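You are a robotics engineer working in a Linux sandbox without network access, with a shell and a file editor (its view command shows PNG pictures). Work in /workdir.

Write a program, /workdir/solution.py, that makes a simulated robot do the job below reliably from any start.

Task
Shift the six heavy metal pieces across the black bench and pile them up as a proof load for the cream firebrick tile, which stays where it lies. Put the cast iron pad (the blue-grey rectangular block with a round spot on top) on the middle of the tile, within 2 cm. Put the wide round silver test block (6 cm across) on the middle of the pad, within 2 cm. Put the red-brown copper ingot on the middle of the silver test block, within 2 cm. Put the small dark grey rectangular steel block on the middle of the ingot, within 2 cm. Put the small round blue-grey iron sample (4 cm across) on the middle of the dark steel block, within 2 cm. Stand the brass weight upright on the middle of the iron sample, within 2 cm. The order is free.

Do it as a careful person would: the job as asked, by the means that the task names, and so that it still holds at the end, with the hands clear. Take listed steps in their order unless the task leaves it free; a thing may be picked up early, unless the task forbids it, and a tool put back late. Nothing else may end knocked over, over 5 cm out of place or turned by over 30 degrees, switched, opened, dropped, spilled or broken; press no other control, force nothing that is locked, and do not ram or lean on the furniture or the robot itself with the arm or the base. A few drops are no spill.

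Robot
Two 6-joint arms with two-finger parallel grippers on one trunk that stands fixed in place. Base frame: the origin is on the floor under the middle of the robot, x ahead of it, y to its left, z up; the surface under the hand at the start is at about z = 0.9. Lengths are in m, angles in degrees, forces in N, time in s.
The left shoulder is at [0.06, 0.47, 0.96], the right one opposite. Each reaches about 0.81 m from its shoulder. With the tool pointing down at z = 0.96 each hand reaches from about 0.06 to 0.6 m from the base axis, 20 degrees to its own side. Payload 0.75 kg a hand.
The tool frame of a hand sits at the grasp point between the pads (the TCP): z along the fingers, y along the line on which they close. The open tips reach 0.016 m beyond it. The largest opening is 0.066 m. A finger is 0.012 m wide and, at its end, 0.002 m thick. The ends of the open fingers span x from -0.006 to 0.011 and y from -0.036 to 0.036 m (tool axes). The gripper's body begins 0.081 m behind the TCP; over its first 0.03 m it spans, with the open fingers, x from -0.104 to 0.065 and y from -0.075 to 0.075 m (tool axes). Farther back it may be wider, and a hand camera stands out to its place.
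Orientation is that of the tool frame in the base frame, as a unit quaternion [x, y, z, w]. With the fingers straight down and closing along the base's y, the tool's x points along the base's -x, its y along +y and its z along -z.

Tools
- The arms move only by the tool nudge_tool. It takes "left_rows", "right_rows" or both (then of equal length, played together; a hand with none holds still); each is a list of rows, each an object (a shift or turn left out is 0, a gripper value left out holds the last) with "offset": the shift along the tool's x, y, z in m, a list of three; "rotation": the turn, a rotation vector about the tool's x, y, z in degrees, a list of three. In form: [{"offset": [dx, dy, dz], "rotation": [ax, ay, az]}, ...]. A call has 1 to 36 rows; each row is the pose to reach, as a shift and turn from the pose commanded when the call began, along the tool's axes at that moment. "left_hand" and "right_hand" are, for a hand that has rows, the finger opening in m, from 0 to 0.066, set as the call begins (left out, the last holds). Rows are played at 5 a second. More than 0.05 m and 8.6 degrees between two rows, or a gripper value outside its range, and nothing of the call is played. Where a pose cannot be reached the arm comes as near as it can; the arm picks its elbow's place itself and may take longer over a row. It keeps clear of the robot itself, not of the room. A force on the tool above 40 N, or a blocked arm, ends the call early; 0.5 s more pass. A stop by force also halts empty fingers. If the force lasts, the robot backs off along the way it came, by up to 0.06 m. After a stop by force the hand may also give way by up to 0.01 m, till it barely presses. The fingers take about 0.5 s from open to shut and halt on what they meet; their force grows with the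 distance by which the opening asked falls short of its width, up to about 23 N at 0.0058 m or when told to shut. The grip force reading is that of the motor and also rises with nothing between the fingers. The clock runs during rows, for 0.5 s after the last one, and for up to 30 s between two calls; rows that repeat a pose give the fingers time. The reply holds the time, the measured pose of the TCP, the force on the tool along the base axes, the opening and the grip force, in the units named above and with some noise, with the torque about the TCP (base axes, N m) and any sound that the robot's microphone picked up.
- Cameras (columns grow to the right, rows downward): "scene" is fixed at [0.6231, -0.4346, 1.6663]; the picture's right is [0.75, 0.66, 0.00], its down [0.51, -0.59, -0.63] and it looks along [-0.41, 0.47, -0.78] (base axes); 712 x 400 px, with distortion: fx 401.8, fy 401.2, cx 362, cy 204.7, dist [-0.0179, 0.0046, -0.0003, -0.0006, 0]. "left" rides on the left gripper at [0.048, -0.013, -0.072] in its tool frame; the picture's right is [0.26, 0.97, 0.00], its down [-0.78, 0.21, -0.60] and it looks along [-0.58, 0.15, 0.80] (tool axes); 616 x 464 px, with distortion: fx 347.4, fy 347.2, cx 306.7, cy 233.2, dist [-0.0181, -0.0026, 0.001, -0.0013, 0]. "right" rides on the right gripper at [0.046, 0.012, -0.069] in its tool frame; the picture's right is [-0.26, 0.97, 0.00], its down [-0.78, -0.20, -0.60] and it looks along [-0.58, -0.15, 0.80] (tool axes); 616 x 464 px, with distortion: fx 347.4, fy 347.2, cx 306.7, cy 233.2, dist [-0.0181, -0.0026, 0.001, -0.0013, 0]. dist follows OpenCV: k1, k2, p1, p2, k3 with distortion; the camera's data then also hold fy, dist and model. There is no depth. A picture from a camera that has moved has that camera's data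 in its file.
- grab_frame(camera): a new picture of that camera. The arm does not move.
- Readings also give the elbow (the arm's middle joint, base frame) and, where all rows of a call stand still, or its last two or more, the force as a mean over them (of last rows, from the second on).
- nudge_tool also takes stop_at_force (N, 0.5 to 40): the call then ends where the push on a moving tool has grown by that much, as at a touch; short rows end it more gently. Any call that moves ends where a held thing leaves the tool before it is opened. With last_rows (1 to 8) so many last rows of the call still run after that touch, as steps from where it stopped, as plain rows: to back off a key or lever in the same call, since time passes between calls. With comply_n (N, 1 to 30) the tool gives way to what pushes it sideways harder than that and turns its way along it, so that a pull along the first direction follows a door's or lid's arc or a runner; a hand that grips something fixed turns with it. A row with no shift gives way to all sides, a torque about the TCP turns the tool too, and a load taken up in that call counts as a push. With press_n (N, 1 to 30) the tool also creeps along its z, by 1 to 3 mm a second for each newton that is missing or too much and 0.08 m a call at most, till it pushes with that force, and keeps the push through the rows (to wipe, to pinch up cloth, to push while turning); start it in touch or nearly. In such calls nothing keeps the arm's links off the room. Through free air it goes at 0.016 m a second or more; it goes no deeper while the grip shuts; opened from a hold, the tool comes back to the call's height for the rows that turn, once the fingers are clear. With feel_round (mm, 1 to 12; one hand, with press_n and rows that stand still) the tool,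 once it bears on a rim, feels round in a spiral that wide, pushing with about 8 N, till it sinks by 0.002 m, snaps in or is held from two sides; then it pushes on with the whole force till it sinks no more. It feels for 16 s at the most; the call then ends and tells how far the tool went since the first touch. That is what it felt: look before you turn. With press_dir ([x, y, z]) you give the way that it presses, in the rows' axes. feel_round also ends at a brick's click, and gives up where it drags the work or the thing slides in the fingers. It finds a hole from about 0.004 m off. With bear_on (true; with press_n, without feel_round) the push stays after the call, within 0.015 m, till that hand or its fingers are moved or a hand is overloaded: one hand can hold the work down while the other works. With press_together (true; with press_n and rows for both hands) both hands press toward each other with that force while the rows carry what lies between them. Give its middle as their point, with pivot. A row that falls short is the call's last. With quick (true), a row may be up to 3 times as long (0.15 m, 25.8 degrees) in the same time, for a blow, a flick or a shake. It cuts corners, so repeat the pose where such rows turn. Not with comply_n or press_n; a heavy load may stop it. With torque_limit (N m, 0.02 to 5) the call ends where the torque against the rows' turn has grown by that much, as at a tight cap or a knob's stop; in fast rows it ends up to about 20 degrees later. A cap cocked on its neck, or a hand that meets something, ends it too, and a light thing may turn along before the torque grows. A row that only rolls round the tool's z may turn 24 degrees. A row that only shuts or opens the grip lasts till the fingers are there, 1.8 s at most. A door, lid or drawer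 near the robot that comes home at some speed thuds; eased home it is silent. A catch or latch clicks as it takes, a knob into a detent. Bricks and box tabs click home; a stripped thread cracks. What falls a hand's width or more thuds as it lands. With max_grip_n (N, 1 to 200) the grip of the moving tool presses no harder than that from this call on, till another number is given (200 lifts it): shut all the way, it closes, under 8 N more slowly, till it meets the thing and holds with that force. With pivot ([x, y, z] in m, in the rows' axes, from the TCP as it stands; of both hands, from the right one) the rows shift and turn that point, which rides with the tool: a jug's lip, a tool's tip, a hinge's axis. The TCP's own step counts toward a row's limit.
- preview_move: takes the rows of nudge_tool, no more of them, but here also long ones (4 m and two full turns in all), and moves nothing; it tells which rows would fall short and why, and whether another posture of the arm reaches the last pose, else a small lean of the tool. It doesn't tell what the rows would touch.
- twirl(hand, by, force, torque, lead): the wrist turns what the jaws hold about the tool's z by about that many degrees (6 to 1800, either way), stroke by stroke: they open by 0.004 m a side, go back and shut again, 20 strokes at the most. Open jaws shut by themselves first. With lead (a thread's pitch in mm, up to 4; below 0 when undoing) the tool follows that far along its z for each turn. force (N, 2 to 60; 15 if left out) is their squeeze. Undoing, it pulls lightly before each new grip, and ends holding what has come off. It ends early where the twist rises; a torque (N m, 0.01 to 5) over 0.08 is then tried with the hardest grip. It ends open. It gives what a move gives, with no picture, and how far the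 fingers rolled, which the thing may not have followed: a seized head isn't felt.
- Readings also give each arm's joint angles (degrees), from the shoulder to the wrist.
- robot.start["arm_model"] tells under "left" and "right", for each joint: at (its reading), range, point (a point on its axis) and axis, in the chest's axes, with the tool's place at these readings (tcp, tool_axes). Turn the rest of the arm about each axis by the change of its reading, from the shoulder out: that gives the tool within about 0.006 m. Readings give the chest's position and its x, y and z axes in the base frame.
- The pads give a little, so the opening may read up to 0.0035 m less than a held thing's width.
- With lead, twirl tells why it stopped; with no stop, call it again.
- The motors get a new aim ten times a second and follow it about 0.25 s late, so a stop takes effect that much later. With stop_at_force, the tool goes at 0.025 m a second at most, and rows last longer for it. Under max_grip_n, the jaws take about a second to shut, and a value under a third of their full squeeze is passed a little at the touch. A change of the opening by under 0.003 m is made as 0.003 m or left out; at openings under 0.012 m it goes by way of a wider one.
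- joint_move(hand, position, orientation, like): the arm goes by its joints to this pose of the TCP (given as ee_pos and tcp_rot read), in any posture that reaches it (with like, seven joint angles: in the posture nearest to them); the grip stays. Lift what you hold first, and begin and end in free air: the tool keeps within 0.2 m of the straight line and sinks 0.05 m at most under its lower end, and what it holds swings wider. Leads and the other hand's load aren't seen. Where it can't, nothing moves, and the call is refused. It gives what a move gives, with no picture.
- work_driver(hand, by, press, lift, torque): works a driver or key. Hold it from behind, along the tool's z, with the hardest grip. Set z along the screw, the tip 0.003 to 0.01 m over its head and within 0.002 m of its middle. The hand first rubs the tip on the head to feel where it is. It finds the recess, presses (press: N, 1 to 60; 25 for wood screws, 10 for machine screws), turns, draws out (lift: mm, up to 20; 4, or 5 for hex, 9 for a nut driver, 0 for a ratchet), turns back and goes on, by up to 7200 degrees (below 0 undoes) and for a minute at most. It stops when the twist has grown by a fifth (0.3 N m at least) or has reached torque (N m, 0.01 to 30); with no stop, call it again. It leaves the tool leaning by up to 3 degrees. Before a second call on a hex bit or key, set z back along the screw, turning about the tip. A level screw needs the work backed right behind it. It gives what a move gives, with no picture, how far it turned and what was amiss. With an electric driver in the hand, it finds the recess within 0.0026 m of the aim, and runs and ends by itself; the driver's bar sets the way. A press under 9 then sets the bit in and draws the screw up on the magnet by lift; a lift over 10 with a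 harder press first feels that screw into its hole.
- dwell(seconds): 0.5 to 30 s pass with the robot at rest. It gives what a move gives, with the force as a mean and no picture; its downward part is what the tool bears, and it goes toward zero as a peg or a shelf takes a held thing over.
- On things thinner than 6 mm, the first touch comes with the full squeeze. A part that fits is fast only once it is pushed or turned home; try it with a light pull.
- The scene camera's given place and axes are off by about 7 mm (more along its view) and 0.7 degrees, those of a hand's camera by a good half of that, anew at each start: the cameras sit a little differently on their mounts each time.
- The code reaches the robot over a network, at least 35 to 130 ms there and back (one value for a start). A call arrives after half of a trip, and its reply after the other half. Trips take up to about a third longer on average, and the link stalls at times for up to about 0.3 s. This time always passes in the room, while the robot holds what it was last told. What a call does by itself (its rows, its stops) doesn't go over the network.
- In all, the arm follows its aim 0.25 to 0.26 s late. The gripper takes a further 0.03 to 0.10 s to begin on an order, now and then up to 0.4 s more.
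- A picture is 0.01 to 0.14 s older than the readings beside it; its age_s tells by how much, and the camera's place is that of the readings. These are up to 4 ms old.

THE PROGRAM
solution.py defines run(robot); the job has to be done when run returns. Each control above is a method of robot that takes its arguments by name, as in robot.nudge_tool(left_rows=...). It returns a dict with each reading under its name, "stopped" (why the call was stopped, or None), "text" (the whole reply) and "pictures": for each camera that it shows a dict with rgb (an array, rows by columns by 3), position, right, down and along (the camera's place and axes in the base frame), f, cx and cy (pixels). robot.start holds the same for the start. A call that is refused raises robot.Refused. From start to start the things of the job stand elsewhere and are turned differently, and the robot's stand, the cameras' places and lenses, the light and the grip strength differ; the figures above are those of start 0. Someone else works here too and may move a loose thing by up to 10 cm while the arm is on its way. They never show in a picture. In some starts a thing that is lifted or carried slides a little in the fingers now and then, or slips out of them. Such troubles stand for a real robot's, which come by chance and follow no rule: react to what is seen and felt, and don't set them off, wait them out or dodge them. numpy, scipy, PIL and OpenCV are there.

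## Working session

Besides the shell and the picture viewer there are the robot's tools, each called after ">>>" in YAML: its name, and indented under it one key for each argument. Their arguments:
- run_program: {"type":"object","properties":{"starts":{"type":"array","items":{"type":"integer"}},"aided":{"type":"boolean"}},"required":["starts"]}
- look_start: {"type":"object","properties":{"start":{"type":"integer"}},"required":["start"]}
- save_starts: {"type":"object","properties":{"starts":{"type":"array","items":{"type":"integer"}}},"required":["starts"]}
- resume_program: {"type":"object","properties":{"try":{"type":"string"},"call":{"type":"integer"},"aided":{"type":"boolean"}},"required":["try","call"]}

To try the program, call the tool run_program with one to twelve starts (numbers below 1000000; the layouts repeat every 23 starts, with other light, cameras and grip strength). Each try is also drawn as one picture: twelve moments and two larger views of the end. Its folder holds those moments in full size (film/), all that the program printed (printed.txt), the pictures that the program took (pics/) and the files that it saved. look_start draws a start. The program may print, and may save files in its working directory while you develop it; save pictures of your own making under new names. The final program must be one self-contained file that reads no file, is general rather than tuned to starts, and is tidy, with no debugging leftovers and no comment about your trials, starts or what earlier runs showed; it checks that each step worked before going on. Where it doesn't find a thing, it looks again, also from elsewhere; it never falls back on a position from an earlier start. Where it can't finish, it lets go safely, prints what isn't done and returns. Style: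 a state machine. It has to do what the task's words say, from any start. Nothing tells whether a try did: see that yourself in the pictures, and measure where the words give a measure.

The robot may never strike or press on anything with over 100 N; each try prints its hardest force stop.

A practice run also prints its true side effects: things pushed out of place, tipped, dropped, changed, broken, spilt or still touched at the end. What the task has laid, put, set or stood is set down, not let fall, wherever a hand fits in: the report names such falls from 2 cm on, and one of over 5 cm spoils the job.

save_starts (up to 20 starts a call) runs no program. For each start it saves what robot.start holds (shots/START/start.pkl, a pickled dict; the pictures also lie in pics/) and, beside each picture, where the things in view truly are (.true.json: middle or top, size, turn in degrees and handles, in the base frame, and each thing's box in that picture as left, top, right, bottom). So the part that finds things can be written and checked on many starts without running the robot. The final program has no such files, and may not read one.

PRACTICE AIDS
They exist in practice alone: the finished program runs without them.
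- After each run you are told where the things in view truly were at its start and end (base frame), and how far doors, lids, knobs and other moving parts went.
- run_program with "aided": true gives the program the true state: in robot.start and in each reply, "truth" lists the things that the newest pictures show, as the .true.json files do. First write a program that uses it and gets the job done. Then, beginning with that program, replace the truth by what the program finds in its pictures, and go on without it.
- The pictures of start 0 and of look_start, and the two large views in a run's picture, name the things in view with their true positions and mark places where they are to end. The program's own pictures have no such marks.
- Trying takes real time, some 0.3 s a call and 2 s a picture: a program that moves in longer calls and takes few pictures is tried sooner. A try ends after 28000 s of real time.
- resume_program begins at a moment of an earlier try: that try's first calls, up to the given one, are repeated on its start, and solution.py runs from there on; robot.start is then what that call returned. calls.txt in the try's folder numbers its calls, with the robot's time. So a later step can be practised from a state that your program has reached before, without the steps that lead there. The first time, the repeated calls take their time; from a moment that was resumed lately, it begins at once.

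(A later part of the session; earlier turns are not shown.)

```bash
cd /workdir; cat src/4_planning.py
```

```text
# ------------------------------------------------------------------ planning

HOVER = 0.07
ABOVE = 0.03
TIP_CLEARANCE, BODY_CLEARANCE = 0.004, 0.009
YAWS = np.arange(-180, 180, 15) * DEG
TILTS = np.arange(-60, 61, 10) * DEG
SIDEWAYS = np.outer([-1, 1], np.arange(70, 111, 10)).ravel() * DEG
OFFSETS = (0, -0.006, 0.006, -0.011, 0.011, -0.018, 0.018)


def shortfall(value, wanted, scale):
    return (np.maximum(wanted - value, 0) / scale) ** 2


def by_cost(option):
    return option.cost


def opening_for(gap):
    return min(FULL_OPENING, gap / 1.058 + 0.003)


def grip_width(kind, grip):
    """The thing's width along the line on which the fingers close."""
    return kind.body.width if abs(grip[1, 1]) > 0.7 else kind.body.length


def release_opening(kind, grip):
    return opening_for(grip_width(kind, grip) + 0.016)


def imbalance(kind, grip):
    """The cost of holding a thing beside its middle."""
    point = carried(grip, GRIP_POINT[None])[..., 0, :2]
    return (np.linalg.norm(point, axis=-1) * kind.mass / 0.0018) ** 2


def lean(tools):
    """The cost of a leaning hand, from which a thing that slips would tumble."""
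    return (np.arccos(np.clip(-tools[..., 2, 2], -1, 1)) / (25 * DEG)) ** 2


def raised(tools, level, most=np.inf):
    """The tool poses so much higher that the hand stays off that level."""
    spheres = hand_spheres(FULL_OPENING)
    clearances = np.where(spheres[:, 2] > -0.03, TIP_CLEARANCE, BODY_CLEARANCE)
    lowest = (carried(tools, spheres[:, :3])[..., 2] - spheres[:, 3] - clearances).min(axis=1)
    return shifted(tools, np.outer(np.clip(level - lowest, 0, most), Z))


def grips(kind, tilts):
    """Tool poses, in the thing's frame, that hold it; a block also off its middle."""
    body = kind.body
    if body.round:
        choices = product(YAWS, [0], tilts)
    else:
        choices = [(yaw + half_turn, offset, tilt)
                   for yaw, width, span in ((0, body.width, body.length), (np.pi / 2, body.length, body.width))
                   for offset in OFFSETS if width < 0.06 and abs(offset) < span / 2 - 0.006
                   for half_turn, tilt in product((0, np.pi), tilts)]
    yaws, offsets, tilts = np.array(list(choices)).T
    points = pose(np.outer(offsets, X) + kind.grip_height * Z)
    return turn(Z, yaws) @ points @ pointing_down(0, tilts) @ pose(-GRIP_POINT)


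def shallowness(kind, grip):
    """The cost of a grip that had to be raised to keep the hand off the bench."""
    return shortfall(kind.grip_height - carried(grip, GRIP_POINT[None])[..., 0, 2], -0.002, 0.004)


def sweep(tools, shifts):
    """For each tool, poses along a shift of its own or one common to all."""
    return pose(np.linspace(0, 1, 5)[:, None] * np.reshape(shifts, (-1, 1, 3))) @ tools[:, None]


@dataclass
class Load:
    """Points round a gripped thing, in the tool's frame, and the mass that the hand bears."""
    points: np.ndarray
    mass: float


def load_of(kind, grip, lifted=True):
    return Load(carried(np.linalg.inv(grip), kind.hull()), kind.mass * lifted)


class Space:
    """The room that one arm has: the bench, the fixed things and the loose ones."""
    LINK_RADIUS = 0.038

    def __init__(self, world, arm, *without):
        self.world, self.arm = world, arm
        fixed = world.fixed_solids()
        loose = [solid for thing in world.known(*without) for solid in thing.solids()]
        solids = [np.array([[0, 0, 1, -BENCH]])] + fixed + loose
        self.planes = np.vstack(solids).astype(np.float32)
        self.ends = np.cumsum([0] + [len(solid) for solid in solids])
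        counts = [1, len(fixed), len(loose)]
        self.needed = np.repeat([0.002, 0.005, 0.001], counts)
        self.wanted = np.repeat([0.002, 0.028, 0.011], counts)
        self.passing = np.repeat([0.018, 0.018, 0.014], counts)
        self.tops = np.array([solid[solid[:, 2] > 0.99, 3].max(initial=-9) for solid in solids]) * -1

    def gaps(self, centres, radii=0.0):
        """For each set of spheres, the least gap to each solid."""
        flat = centres.reshape(-1, 3).astype(np.float32)
        values = self.planes[:, :3] @ flat.T + self.planes[:, 3:]
        outside = np.array([values[a:b].max(axis=0) for a, b in zip(self.ends, self.ends[1:])])
        outside = outside.reshape(len(self.ends) - 1, *centres.shape[:-1]) - radii
        return np.moveaxis(outside.min(axis=-1), 0, -1)

    def arm_gaps(self, tools, opening):
        spheres = hand_spheres(opening)
        links = self.arm.link_spheres(self.arm.solve(tools))
        return np.minimum(self.gaps(carried(tools, spheres[:, :3]), spheres[:, 3]),
                          self.gaps(links, self.LINK_RADIUS))

    def all_gaps(self, tools, opening, load):
        gaps = self.arm_gaps(tools, opening)
        return gaps if load is None else np.minimum(gaps, self.gaps(carried(tools, load.points)))

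    def effort(self, joints, load=None):
        """The cost of an outstretched arm: its friction reads as a force that
        stops it, and its shoulder may be too weak for the load."""
        cost = shortfall(joints[..., 2], 60 * DEG, 6 * DEG)
        if load is None:
            return cost
        return cost + shortfall(self.arm.strength - self.arm.burden(joints, load.mass), 0.7, 0.16)

    def stroke_costs(self, strokes, opening, load=None):
        """How awkward short, slow strokes are; infinite for those that can't be made.
        A load may stay as near to a thing as it is at the start."""
        joints = self.arm.solve(strokes)
        room = self.arm.room(joints).min(axis=1)
        smooth = np.abs(np.diff(joints, axis=1)).max(axis=(1, 2)) < 0.6
        costs = np.full(len(strokes), np.inf)
        able = np.flatnonzero((room > 2 * DEG) & smooth)
        if len(able):
            gaps = self.arm_gaps(strokes[able], opening).min(axis=1)
            below = strokes[able, :1, 2, 3] > self.tops + 0.012
            free = (gaps > self.needed).all(axis=1)
            if load is not None:
                load_gaps = self.gaps(carried(strokes[able], load.points))
                least = np.minimum(self.needed + 0.002, load_gaps[:, :1] - 0.0003)
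                free &= (load_gaps > least).all(axis=(1, 2))
            tight = (shortfall(gaps, self.wanted, 0.55 * self.wanted) * ~below).max(axis=1)
            effort = self.effort(joints[able], load).max(axis=1)
            costs[able[free]] = (2 * tight + effort + shortfall(room[able], 16 * DEG, 10 * DEG))[free]
        return costs

    def exposure(self, tools, load):
        """How bad it would be to lose the load at these poses: high up, or off the bench."""
        if load is None:
            return np.zeros(len(tools))
        foot = carried(tools, load.points[:1])[:, 0]
        off_bench = (foot[:, :2] < self.world.bench_area()[0] + 0.025).any(axis=1)
        return 12 * np.maximum(foot[:, 2] - BENCH, 0) + 6 * off_bench

    def leg_cost(self, first, second, opening, load, margins, least_room):
        tools = np.r_[[first], line(first, second, 0.012, 5 * DEG)]
        joints = self.arm.solve(tools)
        if self.arm.room(joints).min() < least_room or np.abs(np.diff(joints, axis=0)).max() > 0.35:
            return np.inf
        gaps = self.all_gaps(tools, opening, load)
        if (gaps < margins).any():
            return np.inf
        near = shortfall(gaps, 2 * self.passing, self.passing).max(axis=1)
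        unease = near + self.exposure(tools, load) + self.effort(joints, load)
        return self.length(first, second) * (1 + unease.mean()) + 0.03

    @staticmethod
    def length(first, second):
        cosine = ((first[..., :3, :3] * second[..., :3, :3]).sum(axis=(-1, -2)) - 1) / 2
        return np.hypot(np.linalg.norm(first[..., :3, 3] - second[..., :3, 3], axis=-1),
                        0.08 * np.arccos(np.clip(cosine, -1, 1)))

    def waypoints(self, start, goal, loaded, count):
        """Poses to pass through: beside, behind and over both ends, and some at random."""
        random = np.random.default_rng(count)
        ends = np.array([start, goal])
        towards = (goal - start)[:3, 3] * [1, 1, 0]
        poses = [pose(way + rise * Z) @ end
                 for end, sign in zip(ends, (1, -1))
                 for way in (0 * X, -0.05 * X, sign * 0.11 * unit(towards))
                 for rise in (0, 0.03, 0.06, 0.12, sign * (goal - start)[2, 3])]
        for _ in range(count):
            end = ends[random.integers(2)]
            place = start[:3, 3] + random.uniform(-0.1, 1.1) * (goal - start)[:3, 3]
            place += random.uniform([-0.14, -0.08, -0.05], [0.04, 0.08, 0.15])
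            rotation = turn(Z, random.uniform(-np.pi, np.pi) * random.random()) @ end
            if not loaded and random.random() < 0.5:
                rotation = pointing_down(random.uniform(-np.pi, np.pi), random.uniform(-0.4, 0.4))
            poses.append(pose(place, rotation[:3, :3]))
        return np.array(poses)

    def route(self, start, goal, opening, load=None):
        """The poses to pass from start to goal, in straight legs; None without a way."""
        for count in (50, 250):
            nodes = self.waypoints(start, goal, load is not None, count)
            nodes = nodes[self.arm.room(self.arm.solve(nodes)) > 4 * DEG]
            if len(nodes):
                nodes = nodes[(self.all_gaps(nodes, opening, load) > self.passing).all(axis=1)]
            path = self.search(np.r_[[start, goal], nodes], opening, load, 4 * count)
            if path is not None:
                return path
        return None

    def search(self, nodes, opening, load, rounds):
        """The cheapest way from the first node to the second. A leg is checked
        only once it lies on the way that seems the cheapest."""
        margins = np.minimum(self.passing, self.all_gaps(nodes, opening, load) - 0.0015)
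        joints = self.arm.solve(nodes)
        rooms = np.minimum(self.arm.room(joints) - 0.5 * DEG, 1 * DEG)
        unease = self.exposure(nodes, load) + self.effort(joints, load) / 2
        costs = self.length(nodes[:, None], nodes) * (1 + (unease[:, None] + unease) / 2) + 0.03
        costs[np.abs(joints[:, None, 5] - joints[:, 5]) > 175 * DEG] = np.inf
        checked = np.zeros(costs.shape, bool)
        best, best_cost = None, np.inf
        for _ in range(rounds):
            totals, before = dijkstra(costs, indices=0, return_predecessors=True)
            if 1.15 * totals[1] >= best_cost:
                break
            path = [1]
            while path[-1] != 0:
                path.append(before[path[-1]])
            for a, b in zip(path, path[1:]):
                if not checked[a, b]:
                    checked[a, b] = checked[b, a] = True
                    costs[a, b] = costs[b, a] = self.leg_cost(
                        nodes[a], nodes[b], opening, load, margins[[a, b]].min(axis=0), rooms[[a, b]].min())
            cost = costs[path[1:], path[:-1]].sum()
            if cost < best_cost:
                best, best_cost = nodes[path[-2::-1]], cost
        return best


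@dataclass
class Goal:
    """Where a piece is to go: on the middle of another thing, or to a frame on a level."""
    support: Thing = None
    base: np.ndarray = None
    base_level: float = BENCH

    @property
    def level(self):
        return self.support.top if self.support else self.base_level

    @property
    def frame(self):
        if self.support is None:
            return self.base
        return pose([*self.support.place, self.level]) @ turn(Z, heading(self.support.frame))


@dataclass
class Pick:
    """A way to grip a thing. The hand comes from the hover and goes on by the stroke."""
    grip: np.ndarray
    opening: float
    hover: np.ndarray
    cost: float
    stroke: np.ndarray = None


@dataclass
class Setting:
    """A way to set a held thing down: its frame in that of the goal, and how the hand leaves it."""
    turned: np.ndarray
    opening: float
    retreat: np.ndarray
    cost: float = 0.0


def picks(space, kind, frame, lifted):
    """The best ways to grip a thing that lies at this frame, the best first.
    One that has tipped over may also be taken from its foot or from its side."""
    from_top, from_side = raised(grips(kind, TILTS), 0), grips(kind, SIDEWAYS)
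    local = np.r_[from_top, kind.flip @ from_top, from_side]
    flaws = np.r_[np.tile(shallowness(kind, from_top), 2), np.zeros(len(from_side))]
    tools = frame @ local
    able = (tools[:, 2, 2] < -0.45) & (space.arm.room(space.arm.solve(tools)) > 2 * DEG)
    local, tools, flaws = local[able], tools[able], flaws[able]
    widths = np.array([grip_width(kind, grip) for grip in local])
    radial = unit((tools[:, :3, 3] - space.arm.shoulder) * [1, 1, 0])
    unsteady = 1 + 2 * (tools[:, :3, 1] * radial).sum(1) ** 2
    costs = np.full(len(tools), np.inf)
    openings, ways = np.zeros(len(tools)), np.zeros((len(tools), 3))
    for width in set(widths):
        these = np.flatnonzero(widths == width)
        for opening in sorted({opening_for(width + 2 * side) for side in (0.009, 0.006, 0.004)}):
            narrow = shortfall((finger_gap(opening) - width) / 2, 0.009, 0.005) * unsteady[these]
            for upward in (0, 0.5, 1):
                way = unit(upward * Z - (1 - upward) * tools[these, :3, 2])
                cost = space.stroke_costs(sweep(tools[these], HOVER * way), opening)
                cost += narrow + upward ** 2 * lean(tools[these])
                better = cost < costs[these]
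                costs[these[better]], openings[these[better]], ways[these[better]] = (
                    cost[better], opening, way[better])
    costs += flaws + (lean(tools) + imbalance(kind, local)) * (1 if lifted else 0.2)
    return [Pick(local[index], openings[index], HOVER * ways[index], costs[index])
            for index in np.argsort(costs)[:min(50, np.isfinite(costs).sum())]]


def loaded_costs(space, kind, frame, grip, shifts):
    """How awkward it is to shift a gripped thing from its frame in each of these ways."""
    load = load_of(kind, grip, lifted=shifts[:, 2].any())
    strokes = sweep(np.array([frame @ grip] * len(shifts)), shifts)
    return space.stroke_costs(strokes, opening_for(grip_width(kind, grip)), load)


def lifts(space, kind, frame):
    """The ways to take up a thing that lies at this frame, the best first."""
    result = []
    for pick in picks(space, kind, frame, True):
        rises = ABOVE * np.array([Z, pick.hover / pick.hover[2]])
        costs = loaded_costs(space, kind, frame, pick.grip, rises) / 4 + [0, 0.2]
        if costs.min() < np.inf:
            result.append(replace(pick, cost=pick.cost + costs.min(), stroke=rises[costs.argmin()]))
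    return sorted(result, key=by_cost)


def best_setting(space, kind, grip, goal, coming_from):
    """The best way to set down a thing that is held with this grip; None without one.
    Held from its foot, any piece but the weight may as well go upside down."""
    turns = turn(Z, YAWS)
    if upright(goal.frame) and grip[2, 2] > 0 and kind is not WEIGHT:
        turns = turns @ kind.flip
    tools = raised(goal.frame @ turns @ grip, goal.level, TIP_CLEARANCE)
    opening = release_opening(kind, grip)
    costs = space.stroke_costs(sweep(tools, ABOVE * Z), opening, load_of(kind, grip))
    if costs.min() == np.inf:
        return None
    retreats = HOVER * np.stack([-tools[:, :3, 2], np.tile(Z, (len(tools), 1))])
    leaving = np.array([space.stroke_costs(sweep(tools, shifts), opening) for shifts in retreats])
    leaving[1] += 0.5
    costs += leaving.min(axis=0) / 2 + lean(tools) - lean(tools).min()
    if goal.support and not (kind.body.round or goal.support.kind.body.round):
        costs += 1.2 * np.sin(YAWS) ** 2
    roll = space.arm.solve(tools)[:, 5] - space.arm.solve(coming_from)[5]
    costs += 0.8 * (roll / np.pi) ** 2
    index = costs.argmin()
    if costs[index] == np.inf:
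        return None
    return Setting(turns[index], opening, retreats[leaving[:, index].argmin(), index], costs[index])


def free_spots(space, kind, shoulders, keep_clear=()):
    """Some clear places on the bench, those that the shoulders reach well first."""
    low, high = space.world.bench_area()
    radius = np.hypot(kind.body.length, kind.body.width) / 2
    spots = np.mgrid[low[0] + radius + 0.015:high[0]:0.01, low[1] + radius + 0.015:high[1]:0.01].reshape(2, -1).T
    points = np.c_[spots, np.full(len(spots), BENCH)][:, None] + np.outer([0.01, 0.04], Z)
    clear = space.gaps(points)[:, 1:].min(axis=1) - radius
    reach = np.linalg.norm(spots[:, None] - np.array(shoulders)[:, :2], axis=2).max(axis=1)
    for place in keep_clear:
        clear = np.minimum(clear, np.linalg.norm(spots - place, axis=1) - 0.09)
    costs = shortfall(clear, 0.05, 0.02) + shortfall(-reach, -0.45, 0.08)
    result = []
    for index in np.argsort(costs):
        if clear[index] > 0.012 and all(np.linalg.norm(spots[index] - spot) > 0.03 for spot in result):
            result.append(spots[index])
        if len(result) == 8:
            break
    return result


@dataclass
class Transfer:
    """One piece's way from where it lies to a goal."""
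    hand: object
    piece: Thing
    start: np.ndarray
    pick: Pick
    goal: Goal
    setting: Setting
    cost: float

    @property
    def dragged(self):
        return self.pick.stroke[2] == 0

    @property
    def end(self):
        return self.goal.frame @ self.setting.turned


class Planner:
    """Chooses the hand and the grip. Where the direct way is awkward, it sets the
    piece down on the bench in between, drags it free, or clears a neighbour away."""
    AWKWARD, VERY_AWKWARD = 3.0, 5.5
    EXTRA_TRANSFER = 1.6
    DRAGS = np.array([length * turn(Z, angle * DEG)[:3, 0]
                      for length in (0.022, 0.045, 0.08) for angle in (90, 135, 180, 225, 270)])

    def __init__(self, world, hands):
        self.world, self.hands = world, hands
        self.failures = []

    def note_failure(self, transfer):
        self.failures.append((transfer.hand, transfer.start @ transfer.pick.grip))

    def surcharge(self, hand, tool):
        """The cost of fetching a parked hand, and of a grip like one that has failed."""
        return 0.4 * hand.parked + 2 * sum(other is hand and (gap_between(tool, failed) < [0.015, 12 * DEG]).all()
                                           for other, failed in self.failures)

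    def best(self, piece, frame, goals, cleared=None):
        """For each goal that it can be carried to, the piece's best transfer."""
        kind, result = piece.kind, {}
        for hand in self.hands:
            space = Space(self.world, hand.arm, piece, cleared)
            for pick, (index, goal) in product(lifts(space, kind, frame), enumerate(goals)):
                cost = pick.cost + self.surcharge(hand, frame @ pick.grip)
                if goal.support:
                    cost += imbalance(kind, pick.grip)
                if index in result and cost >= result[index].cost:
                    continue
                setting = best_setting(space, kind, pick.grip, goal, frame @ pick.grip)
                if setting and (index not in result or cost + setting.cost < result[index].cost):
                    result[index] = Transfer(hand, piece, frame, pick, goal, setting, cost + setting.cost)
        return list(result.values())

    def spots(self, piece, *keep_clear):
        shoulders = [hand.arm.shoulder for hand in self.hands]
        space = Space(self.world, self.hands[0].arm, piece)
        return [Goal(base=pose([*spot, BENCH])) for spot in free_spots(space, piece.kind, shoulders, keep_clear)]

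    def stops(self, piece):
        """The goals at which a piece may be gripped anew. A round one that lies
        on its side may be laid there so that it points another way."""
        if flat(piece.frame):
            return self.spots(piece)
        sides = piece.kind.tumbles()[:36:3] if piece.kind.body.round else ()
        return [Goal(base=spot.base @ side) for spot, side in product(self.spots(piece)[:2], sides)]

    def drags(self, piece):
        """For each way that it can be pulled along the bench, the piece's best transfer."""
        kind, frame, result = piece.kind, piece.frame, {}
        spots = piece.place + self.DRAGS[:, :2]
        on_bench = (spots > self.world.bench_area()[0] + kind.body.length / 2 + 0.008).all(axis=1)
        for hand in self.hands:
            space = Space(self.world, hand.arm, piece)
            for pick in picks(space, kind, frame, False)[:15]:
                tool = frame @ pick.grip
                costs = (loaded_costs(space, kind, frame, pick.grip, self.DRAGS) / 4
                         + space.stroke_costs(sweep(pose(self.DRAGS) @ tool, pick.hover), pick.opening) / 2
                         + pick.cost + self.surcharge(hand, tool))
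                for index in np.flatnonzero(on_bench & (costs < np.inf)):
                    if index not in result or costs[index] < result[index].cost:
                        stroke = self.DRAGS[index]
                        result[index] = Transfer(hand, piece, frame, replace(pick, stroke=stroke),
                                                 Goal(base=shifted(frame, stroke)),
                                                 Setting(np.eye(4), pick.opening, pick.hover), costs[index])
        return list(result.values())

    def next_transfer(self, piece, goal):
        """The first transfer on the piece's best way to its goal; None without a way.
        A piece that lies on its side is first stood on the bench."""
        goals = [goal] if flat(piece.frame) else self.spots(piece)[:3]
        finishes = {}

        def finish(frame):
            key = frame.round(3).tobytes()
            if key not in finishes:
                finishes[key] = min((last.cost for last in self.best(piece, frame, goals)), default=np.inf)
            return finishes[key] + self.EXTRA_TRANSFER

        def ways(frame, cleared=None):
            """The whole cost and the first transfer of each way from this frame."""
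            found = [(first.cost, first) for first in self.best(piece, frame, goals, cleared)]
            if least(found) > self.AWKWARD:
                for first in sorted(self.best(piece, frame, self.stops(piece), cleared), key=by_cost):
                    if first.cost + self.EXTRA_TRANSFER < least(found):
                        found.append((first.cost + finish(first.end), first))
            return found

        def least(found):
            return min((cost for cost, _ in found), default=np.inf)

        options = ways(piece.frame)
        if least(options) > self.VERY_AWKWARD and piece.level == BENCH:
            for first in sorted(self.drags(piece), key=by_cost):
                if first.cost + self.EXTRA_TRANSFER < least(options) - 1:
                    options.append((first.cost + self.EXTRA_TRANSFER + least(ways(first.end)), first))
            for other in self.world.known(piece):
                if (other.kind in PILE[1:] and other.level == BENCH and not self.world.lying_on(other)
                        and np.linalg.norm(other.place - piece.place) < 0.11):
                    rest = self.EXTRA_TRANSFER + least(ways(piece.frame, other))
                    if rest < least(options):
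                        options += [(first.cost + rest, first)
                                    for first in self.best(other, other.frame, self.spots(other, piece.place))]
        return min(options, key=lambda option: option[0])[1] if least(options) < np.inf else None


def viewpoints(space, mount, point, present, used):
    """Tool poses that show the point clear of the fingers, the best first.
    Those near a camera place that has been used come last."""
    sight = mount[:3, :3] @ unit(np.array([0, -0.33, 1]))
    rotations = pointing_down(YAWS[:, None], np.arange(-45, 31, 15) * DEG).reshape(-1, 4, 4)
    tools = np.concatenate([pose(point) @ rotations @ pose(-distance * sight - mount[:3, 3])
                            for distance in (0.2, 0.26, 0.33)])
    tools = tools[space.arm.room(space.arm.solve(tools)) > 6 * DEG]
    if len(tools):
        tools = tools[(space.arm_gaps(tools, FULL_OPENING) > space.passing + 0.012).all(axis=1)]
    eyes = (tools @ mount)[:, :3, 3]
    around = point + 0.025 * np.array([X, Y, -X, -Y])
    blockers = [solid for solid in space.world.blockers()
                if (solid[:, :3] @ point + solid[:, 3]).max() > 0.012]
    distances = np.linalg.norm(eyes - point, axis=1)
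    costs = (((eyes - point)[:, 2] / distances - 0.85) / 0.15) ** 2 + 8 * distances
    costs += 2 * space.length(tools, present) + 3 * sum(hidden(spot, eyes, blockers) for spot in around) / 4
    costs += space.effort(space.arm.solve(tools))
    for eye in used:
        costs += shortfall(np.linalg.norm(eyes - eye, axis=1), 0.16, 0.08)
    return tools[np.argsort(costs)]
```

```bash
cd /workdir; cat src/5_motion.py
```

```text
# ------------------------------------------------------------------ moving

class Halted(Exception):
    """A move has not run to its end."""


@dataclass(frozen=True)
class Pace:
    """The longest shift and turn of one row, and whether the hand must keep its height."""
    step: float
    angle: float
    level: bool = False


BRISK, LOADED, GENTLE = Pace(0.036, 6 * DEG), Pace(0.018, 4 * DEG), Pace(0.009, 2.5 * DEG)
SLIDING = Pace(0.006, 2.5 * DEG, level=True)
LONGEST = Pace(0.048, 8.2 * DEG)
MOST_ROWS = 36
STRETCH_ROWS = 27


def eased(first, second, pace):
    """The shares of a leg at which its rows lie, in stretches that each begin and end softly."""
    count = (1.5 * gap_between(first, second) / [pace.step, pace.angle]).max()
    stretches = int(count / STRETCH_ROWS) + 1
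    shares = np.linspace(0, 1, int(np.ceil(max(count / stretches, 2))) + 1)[1:]
    return [(index + shares ** 2 * (3 - 2 * shares)) / stretches for index in range(stretches)]


class Hand:
    """One arm with its gripper and its camera.

    The soft joints trail their command by their friction and by their give
    under weight, so each command leads by that much. The lead changes in small
    steps, as a jump would jerk the hand. What is left over after a move in
    free air trims the lead for that joint's way of turning.
    """
    FRICTION = np.array([0.13, 0.44, 0.43, 0.1, 0.24, 0.16]) * DEG
    FRICTION_PER_TORQUE = np.array([0, 0.1, 0, 0.1, 0, 0]) * DEG
    GIVE_TO_ARM = np.array([0, 0.2, 0.11, 0.4, 0.25, 0]) * DEG
    GIVE_TO_LOAD = np.array([0, 0.28, 0.16, 0.7, 0.35, 0]) * DEG
    PLAY = 0.07 * DEG
    LEAD_STEP = 0.55 * DEG

    def __init__(self, robot, side, world):
        start = robot.start
        self.robot, self.side = robot, side
        self.arm = Arm(start["arm_model"][side], np.array(start["chest position"]))
        self.command = self.read_pose(start)
        self.note(start)
        mount = np.linalg.inv(self.command) @ View(start["pictures"][side], self.joints).reported
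        self.calibration = Calibration(world.kalman, self.arm, mount)
        self.play = np.zeros(6)
        self.trim = np.zeros((2, 6))
        self.caution = 0.0
        self.parked = False

    @property
    def tool(self):
        """Where the tool truly is."""
        return self.calibration.tool(self.joints)

    def read_pose(self, reply):
        rotation = Rotation.from_quat(reply[f"{self.side}_tcp_rot"]).as_matrix()
        return pose(reply[f"{self.side}_ee_pos"], rotation)

    def note(self, reply):
        self.joints = self.arm.solve(self.read_pose(reply))
        self.opening = reply[f"{self.side}_grip_width"]
        self.angles = list(reply[f"{self.side}_joint angles"])

    def lead(self, joints):
        own, load = self.arm.torques(joints, self.calibration.load)
        friction = self.FRICTION + self.FRICTION_PER_TORQUE * np.abs(own + load)
        trim = (self.trim[0] * (1 - self.play) + self.trim[1] * (1 + self.play)) / 2
        return self.play * friction + trim - self.GIVE_TO_ARM * own - self.GIVE_TO_LOAD * load

    def send(self, commands, opening=None):
        """Play these commanded poses, in as many rows and calls as that takes."""
        commands = np.concatenate([line(first, second, LONGEST.step, LONGEST.angle)
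                                   for first, second in zip([self.command, *commands], commands)])
        for index in range(0, len(commands), MOST_ROWS):
            self.nudge(commands[index:index + MOST_ROWS], opening)

    def nudge(self, commands, opening):
        steps = np.linalg.inv(self.command) @ commands
        turns = Rotation.from_matrix(steps[:, :3, :3]).as_rotvec(degrees=True)
        options = {f"{self.side}_rows": [{"offset": step[:3, 3].tolist(), "rotation": angles.tolist()}
                                         for step, angles in zip(steps, turns)]}
        if opening is not None:
            options[f"{self.side}_hand"] = float(opening)
        self.parked = False
        try:
            reply = self.robot.nudge_tool(**options)
        except self.robot.Refused as refusal:
            raise Halted(str(refusal)) from refusal
        self.command = commands[-1]
        self.note(reply)
        if reply["stopped"] or any("out of reach" in key for key in reply):
            self.command, self.play = self.read_pose(reply), np.zeros(6)
            if "force" in (reply["stopped"] or ""):
                self.caution = min(self.caution + 3 * DEG, 12 * DEG)
            raise Halted(reply["stopped"] or "the pose is out of reach")

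    def follow(self, postures, idle, opening, free):
        """Take the joints through these readings. Idle joints are relieved of their lead."""
        before = previous = self.joints
        lead = self.arm.solve(self.command) - before
        commands = []
        for index, wanted in enumerate(postures):
            self.play = np.clip(self.play + (wanted - previous) / self.PLAY, -1, 1)
            self.play[idle] = 0
            needed, previous = self.lead(wanted), wanted
            at_rest = index in (0, len(postures) - 1)
            for _ in range(1 + at_rest * int(np.abs(needed - lead).max() / self.LEAD_STEP)):
                lead = lead + np.clip(needed - lead, -self.LEAD_STEP, self.LEAD_STEP)
                commands.append(self.arm.tool(wanted + lead))
        self.send(commands + commands[-1:], opening)
        if free:
            driven = (np.abs(self.play) == 1) & (np.abs(previous - before) > self.PLAY)
            way = (self.play > 0).astype(int), np.arange(6)
            self.trim[way] = np.clip(self.trim[way] + 0.6 * (previous - self.joints) * driven, -DEG, DEG)

    def straight(self, first, second, pace):
        """The stages (postures, idle joints) of a straight leg."""
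        twist = twist_between(first, second)
        for shares in eased(first, second, pace):
            yield [self.calibration.readings(twisted(first, share * twist)) for share in shares], []

    def in_turns(self, first, second, pace):
        """The stages of a short leg on which shoulder and elbow take turns,
        the one that lifts the hand first. Between the turns the wrist keeps
        the hand's slant, or else its height."""
        first, second = self.calibration.readings(first), self.calibration.readings(second)
        early, late = (1, 2) if second[1] > first[1] else (2, 1)
        middle = (first + second) / 2
        middle[early], middle[late] = second[early], first[late]
        middle[4] += np.abs(second - first)[1:3].sum() / 2 * np.cos(middle[3])
        if pace.level:
            tools = self.arm.tool(np.array([first, middle, second]))
            rate = self.arm.jacobian(middle, tools[1, :3, 3])[2, 4]
            middle[4] += (tools[::2, 2, 3].mean() - tools[1, 2, 3]) * rate / (rate ** 2 + 0.04 ** 2)
        for start, end, idle in ((first, middle, late), (middle, second, early)):
            for shares in eased(self.arm.tool(start), self.arm.tool(end), pace):
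                yield start + np.outer(shares, end - start), [idle]

    def strains(self, postures):
        """With the arm stretched out, the friction of shoulder and elbow together
        reads as a force that stops the arm. Tells for each step whether it would."""
        pitch, bend = np.diff(postures[:, 1:3], axis=0).T
        return (pitch * bend > 0) & (postures[:-1, 2] < np.where(bend > 0, 54, 47) * DEG + self.caution)

    def stages(self, first, second, pace):
        tools = np.r_[[first], line(first, second, 0.002, 0.5 * DEG)]
        postures = self.arm.solve(tools) - self.calibration.error(self.joints)
        start = 0
        for strained, steps in groupby(self.strains(postures)):
            end = start + len(list(steps))
            if strained:
                turns = int(abs(postures[end, 2] - postures[start, 2]) / DEG / (2.2 if pace.level else 3.5)) + 1
                corners = tools[np.unique(np.linspace(start, end, turns + 1).round().astype(int))]
                for one, other in zip(corners, corners[1:]):
                    yield from self.in_turns(one, other, pace)
            else:
                yield from self.straight(tools[start], tools[end], pace)
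            start = end

    def move(self, path, pace, opening=None, free=True):
        """Go through the poses of a path in straight legs."""
        for first, second in zip([self.tool, *path], path):
            for postures, idle in self.stages(first, second, pace):
                self.follow(postures, idle, opening, free)

    def miss(self, target):
        """The shift from the fingers' grip point to where the target has it."""
        return (carried(target, GRIP_POINT[None]) - carried(self.tool, GRIP_POINT[None]))[0]

    def settle(self, target, tolerance):
        """Correct the tool's place in free air; tells whether it is within the tolerance."""
        for _ in range(4):
            if np.linalg.norm(self.miss(target)) < tolerance:
                return True
            self.move([target], GENTLE)
        return np.linalg.norm(self.miss(target)) < tolerance

    def lower_to_touch(self, reach):
        """Sink in short steps till the tool stays behind; tells whether it did."""
        command, height = self.command, self.tool[2, 3]
        for depth in np.arange(0.0025, reach, 0.0025):
            self.send([shifted(command, -depth * Z)] * 2)
            if self.tool[2, 3] > height - depth + 0.0024:
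                return True
        return False

    def set_opening(self, opening):
        self.send([self.command] * 4, opening)

    def jump(self, command):
        """Go by the joints. Rows count from the commanded pose, which no reading
        shows; after this it is known."""
        try:
            reply = self.robot.joint_move(hand=self.side, position=command[:3, 3].tolist(), like=self.angles,
                                          orientation=Rotation.from_matrix(command[:3, :3]).as_quat().tolist())
        except self.robot.Refused:
            return
        self.command = command
        self.note(reply)

    def anchor(self):
        """Make the commanded pose known, staying in place."""
        self.jump(self.arm.tool(self.joints + self.lead(self.joints)))

    def photograph(self):
        view = View(self.robot.grab_frame(camera=self.side)["pictures"][self.side], self.joints)
        self.calibration.aim(view)
        view.cover_fingers(self.tool, self.opening)
        return view
```

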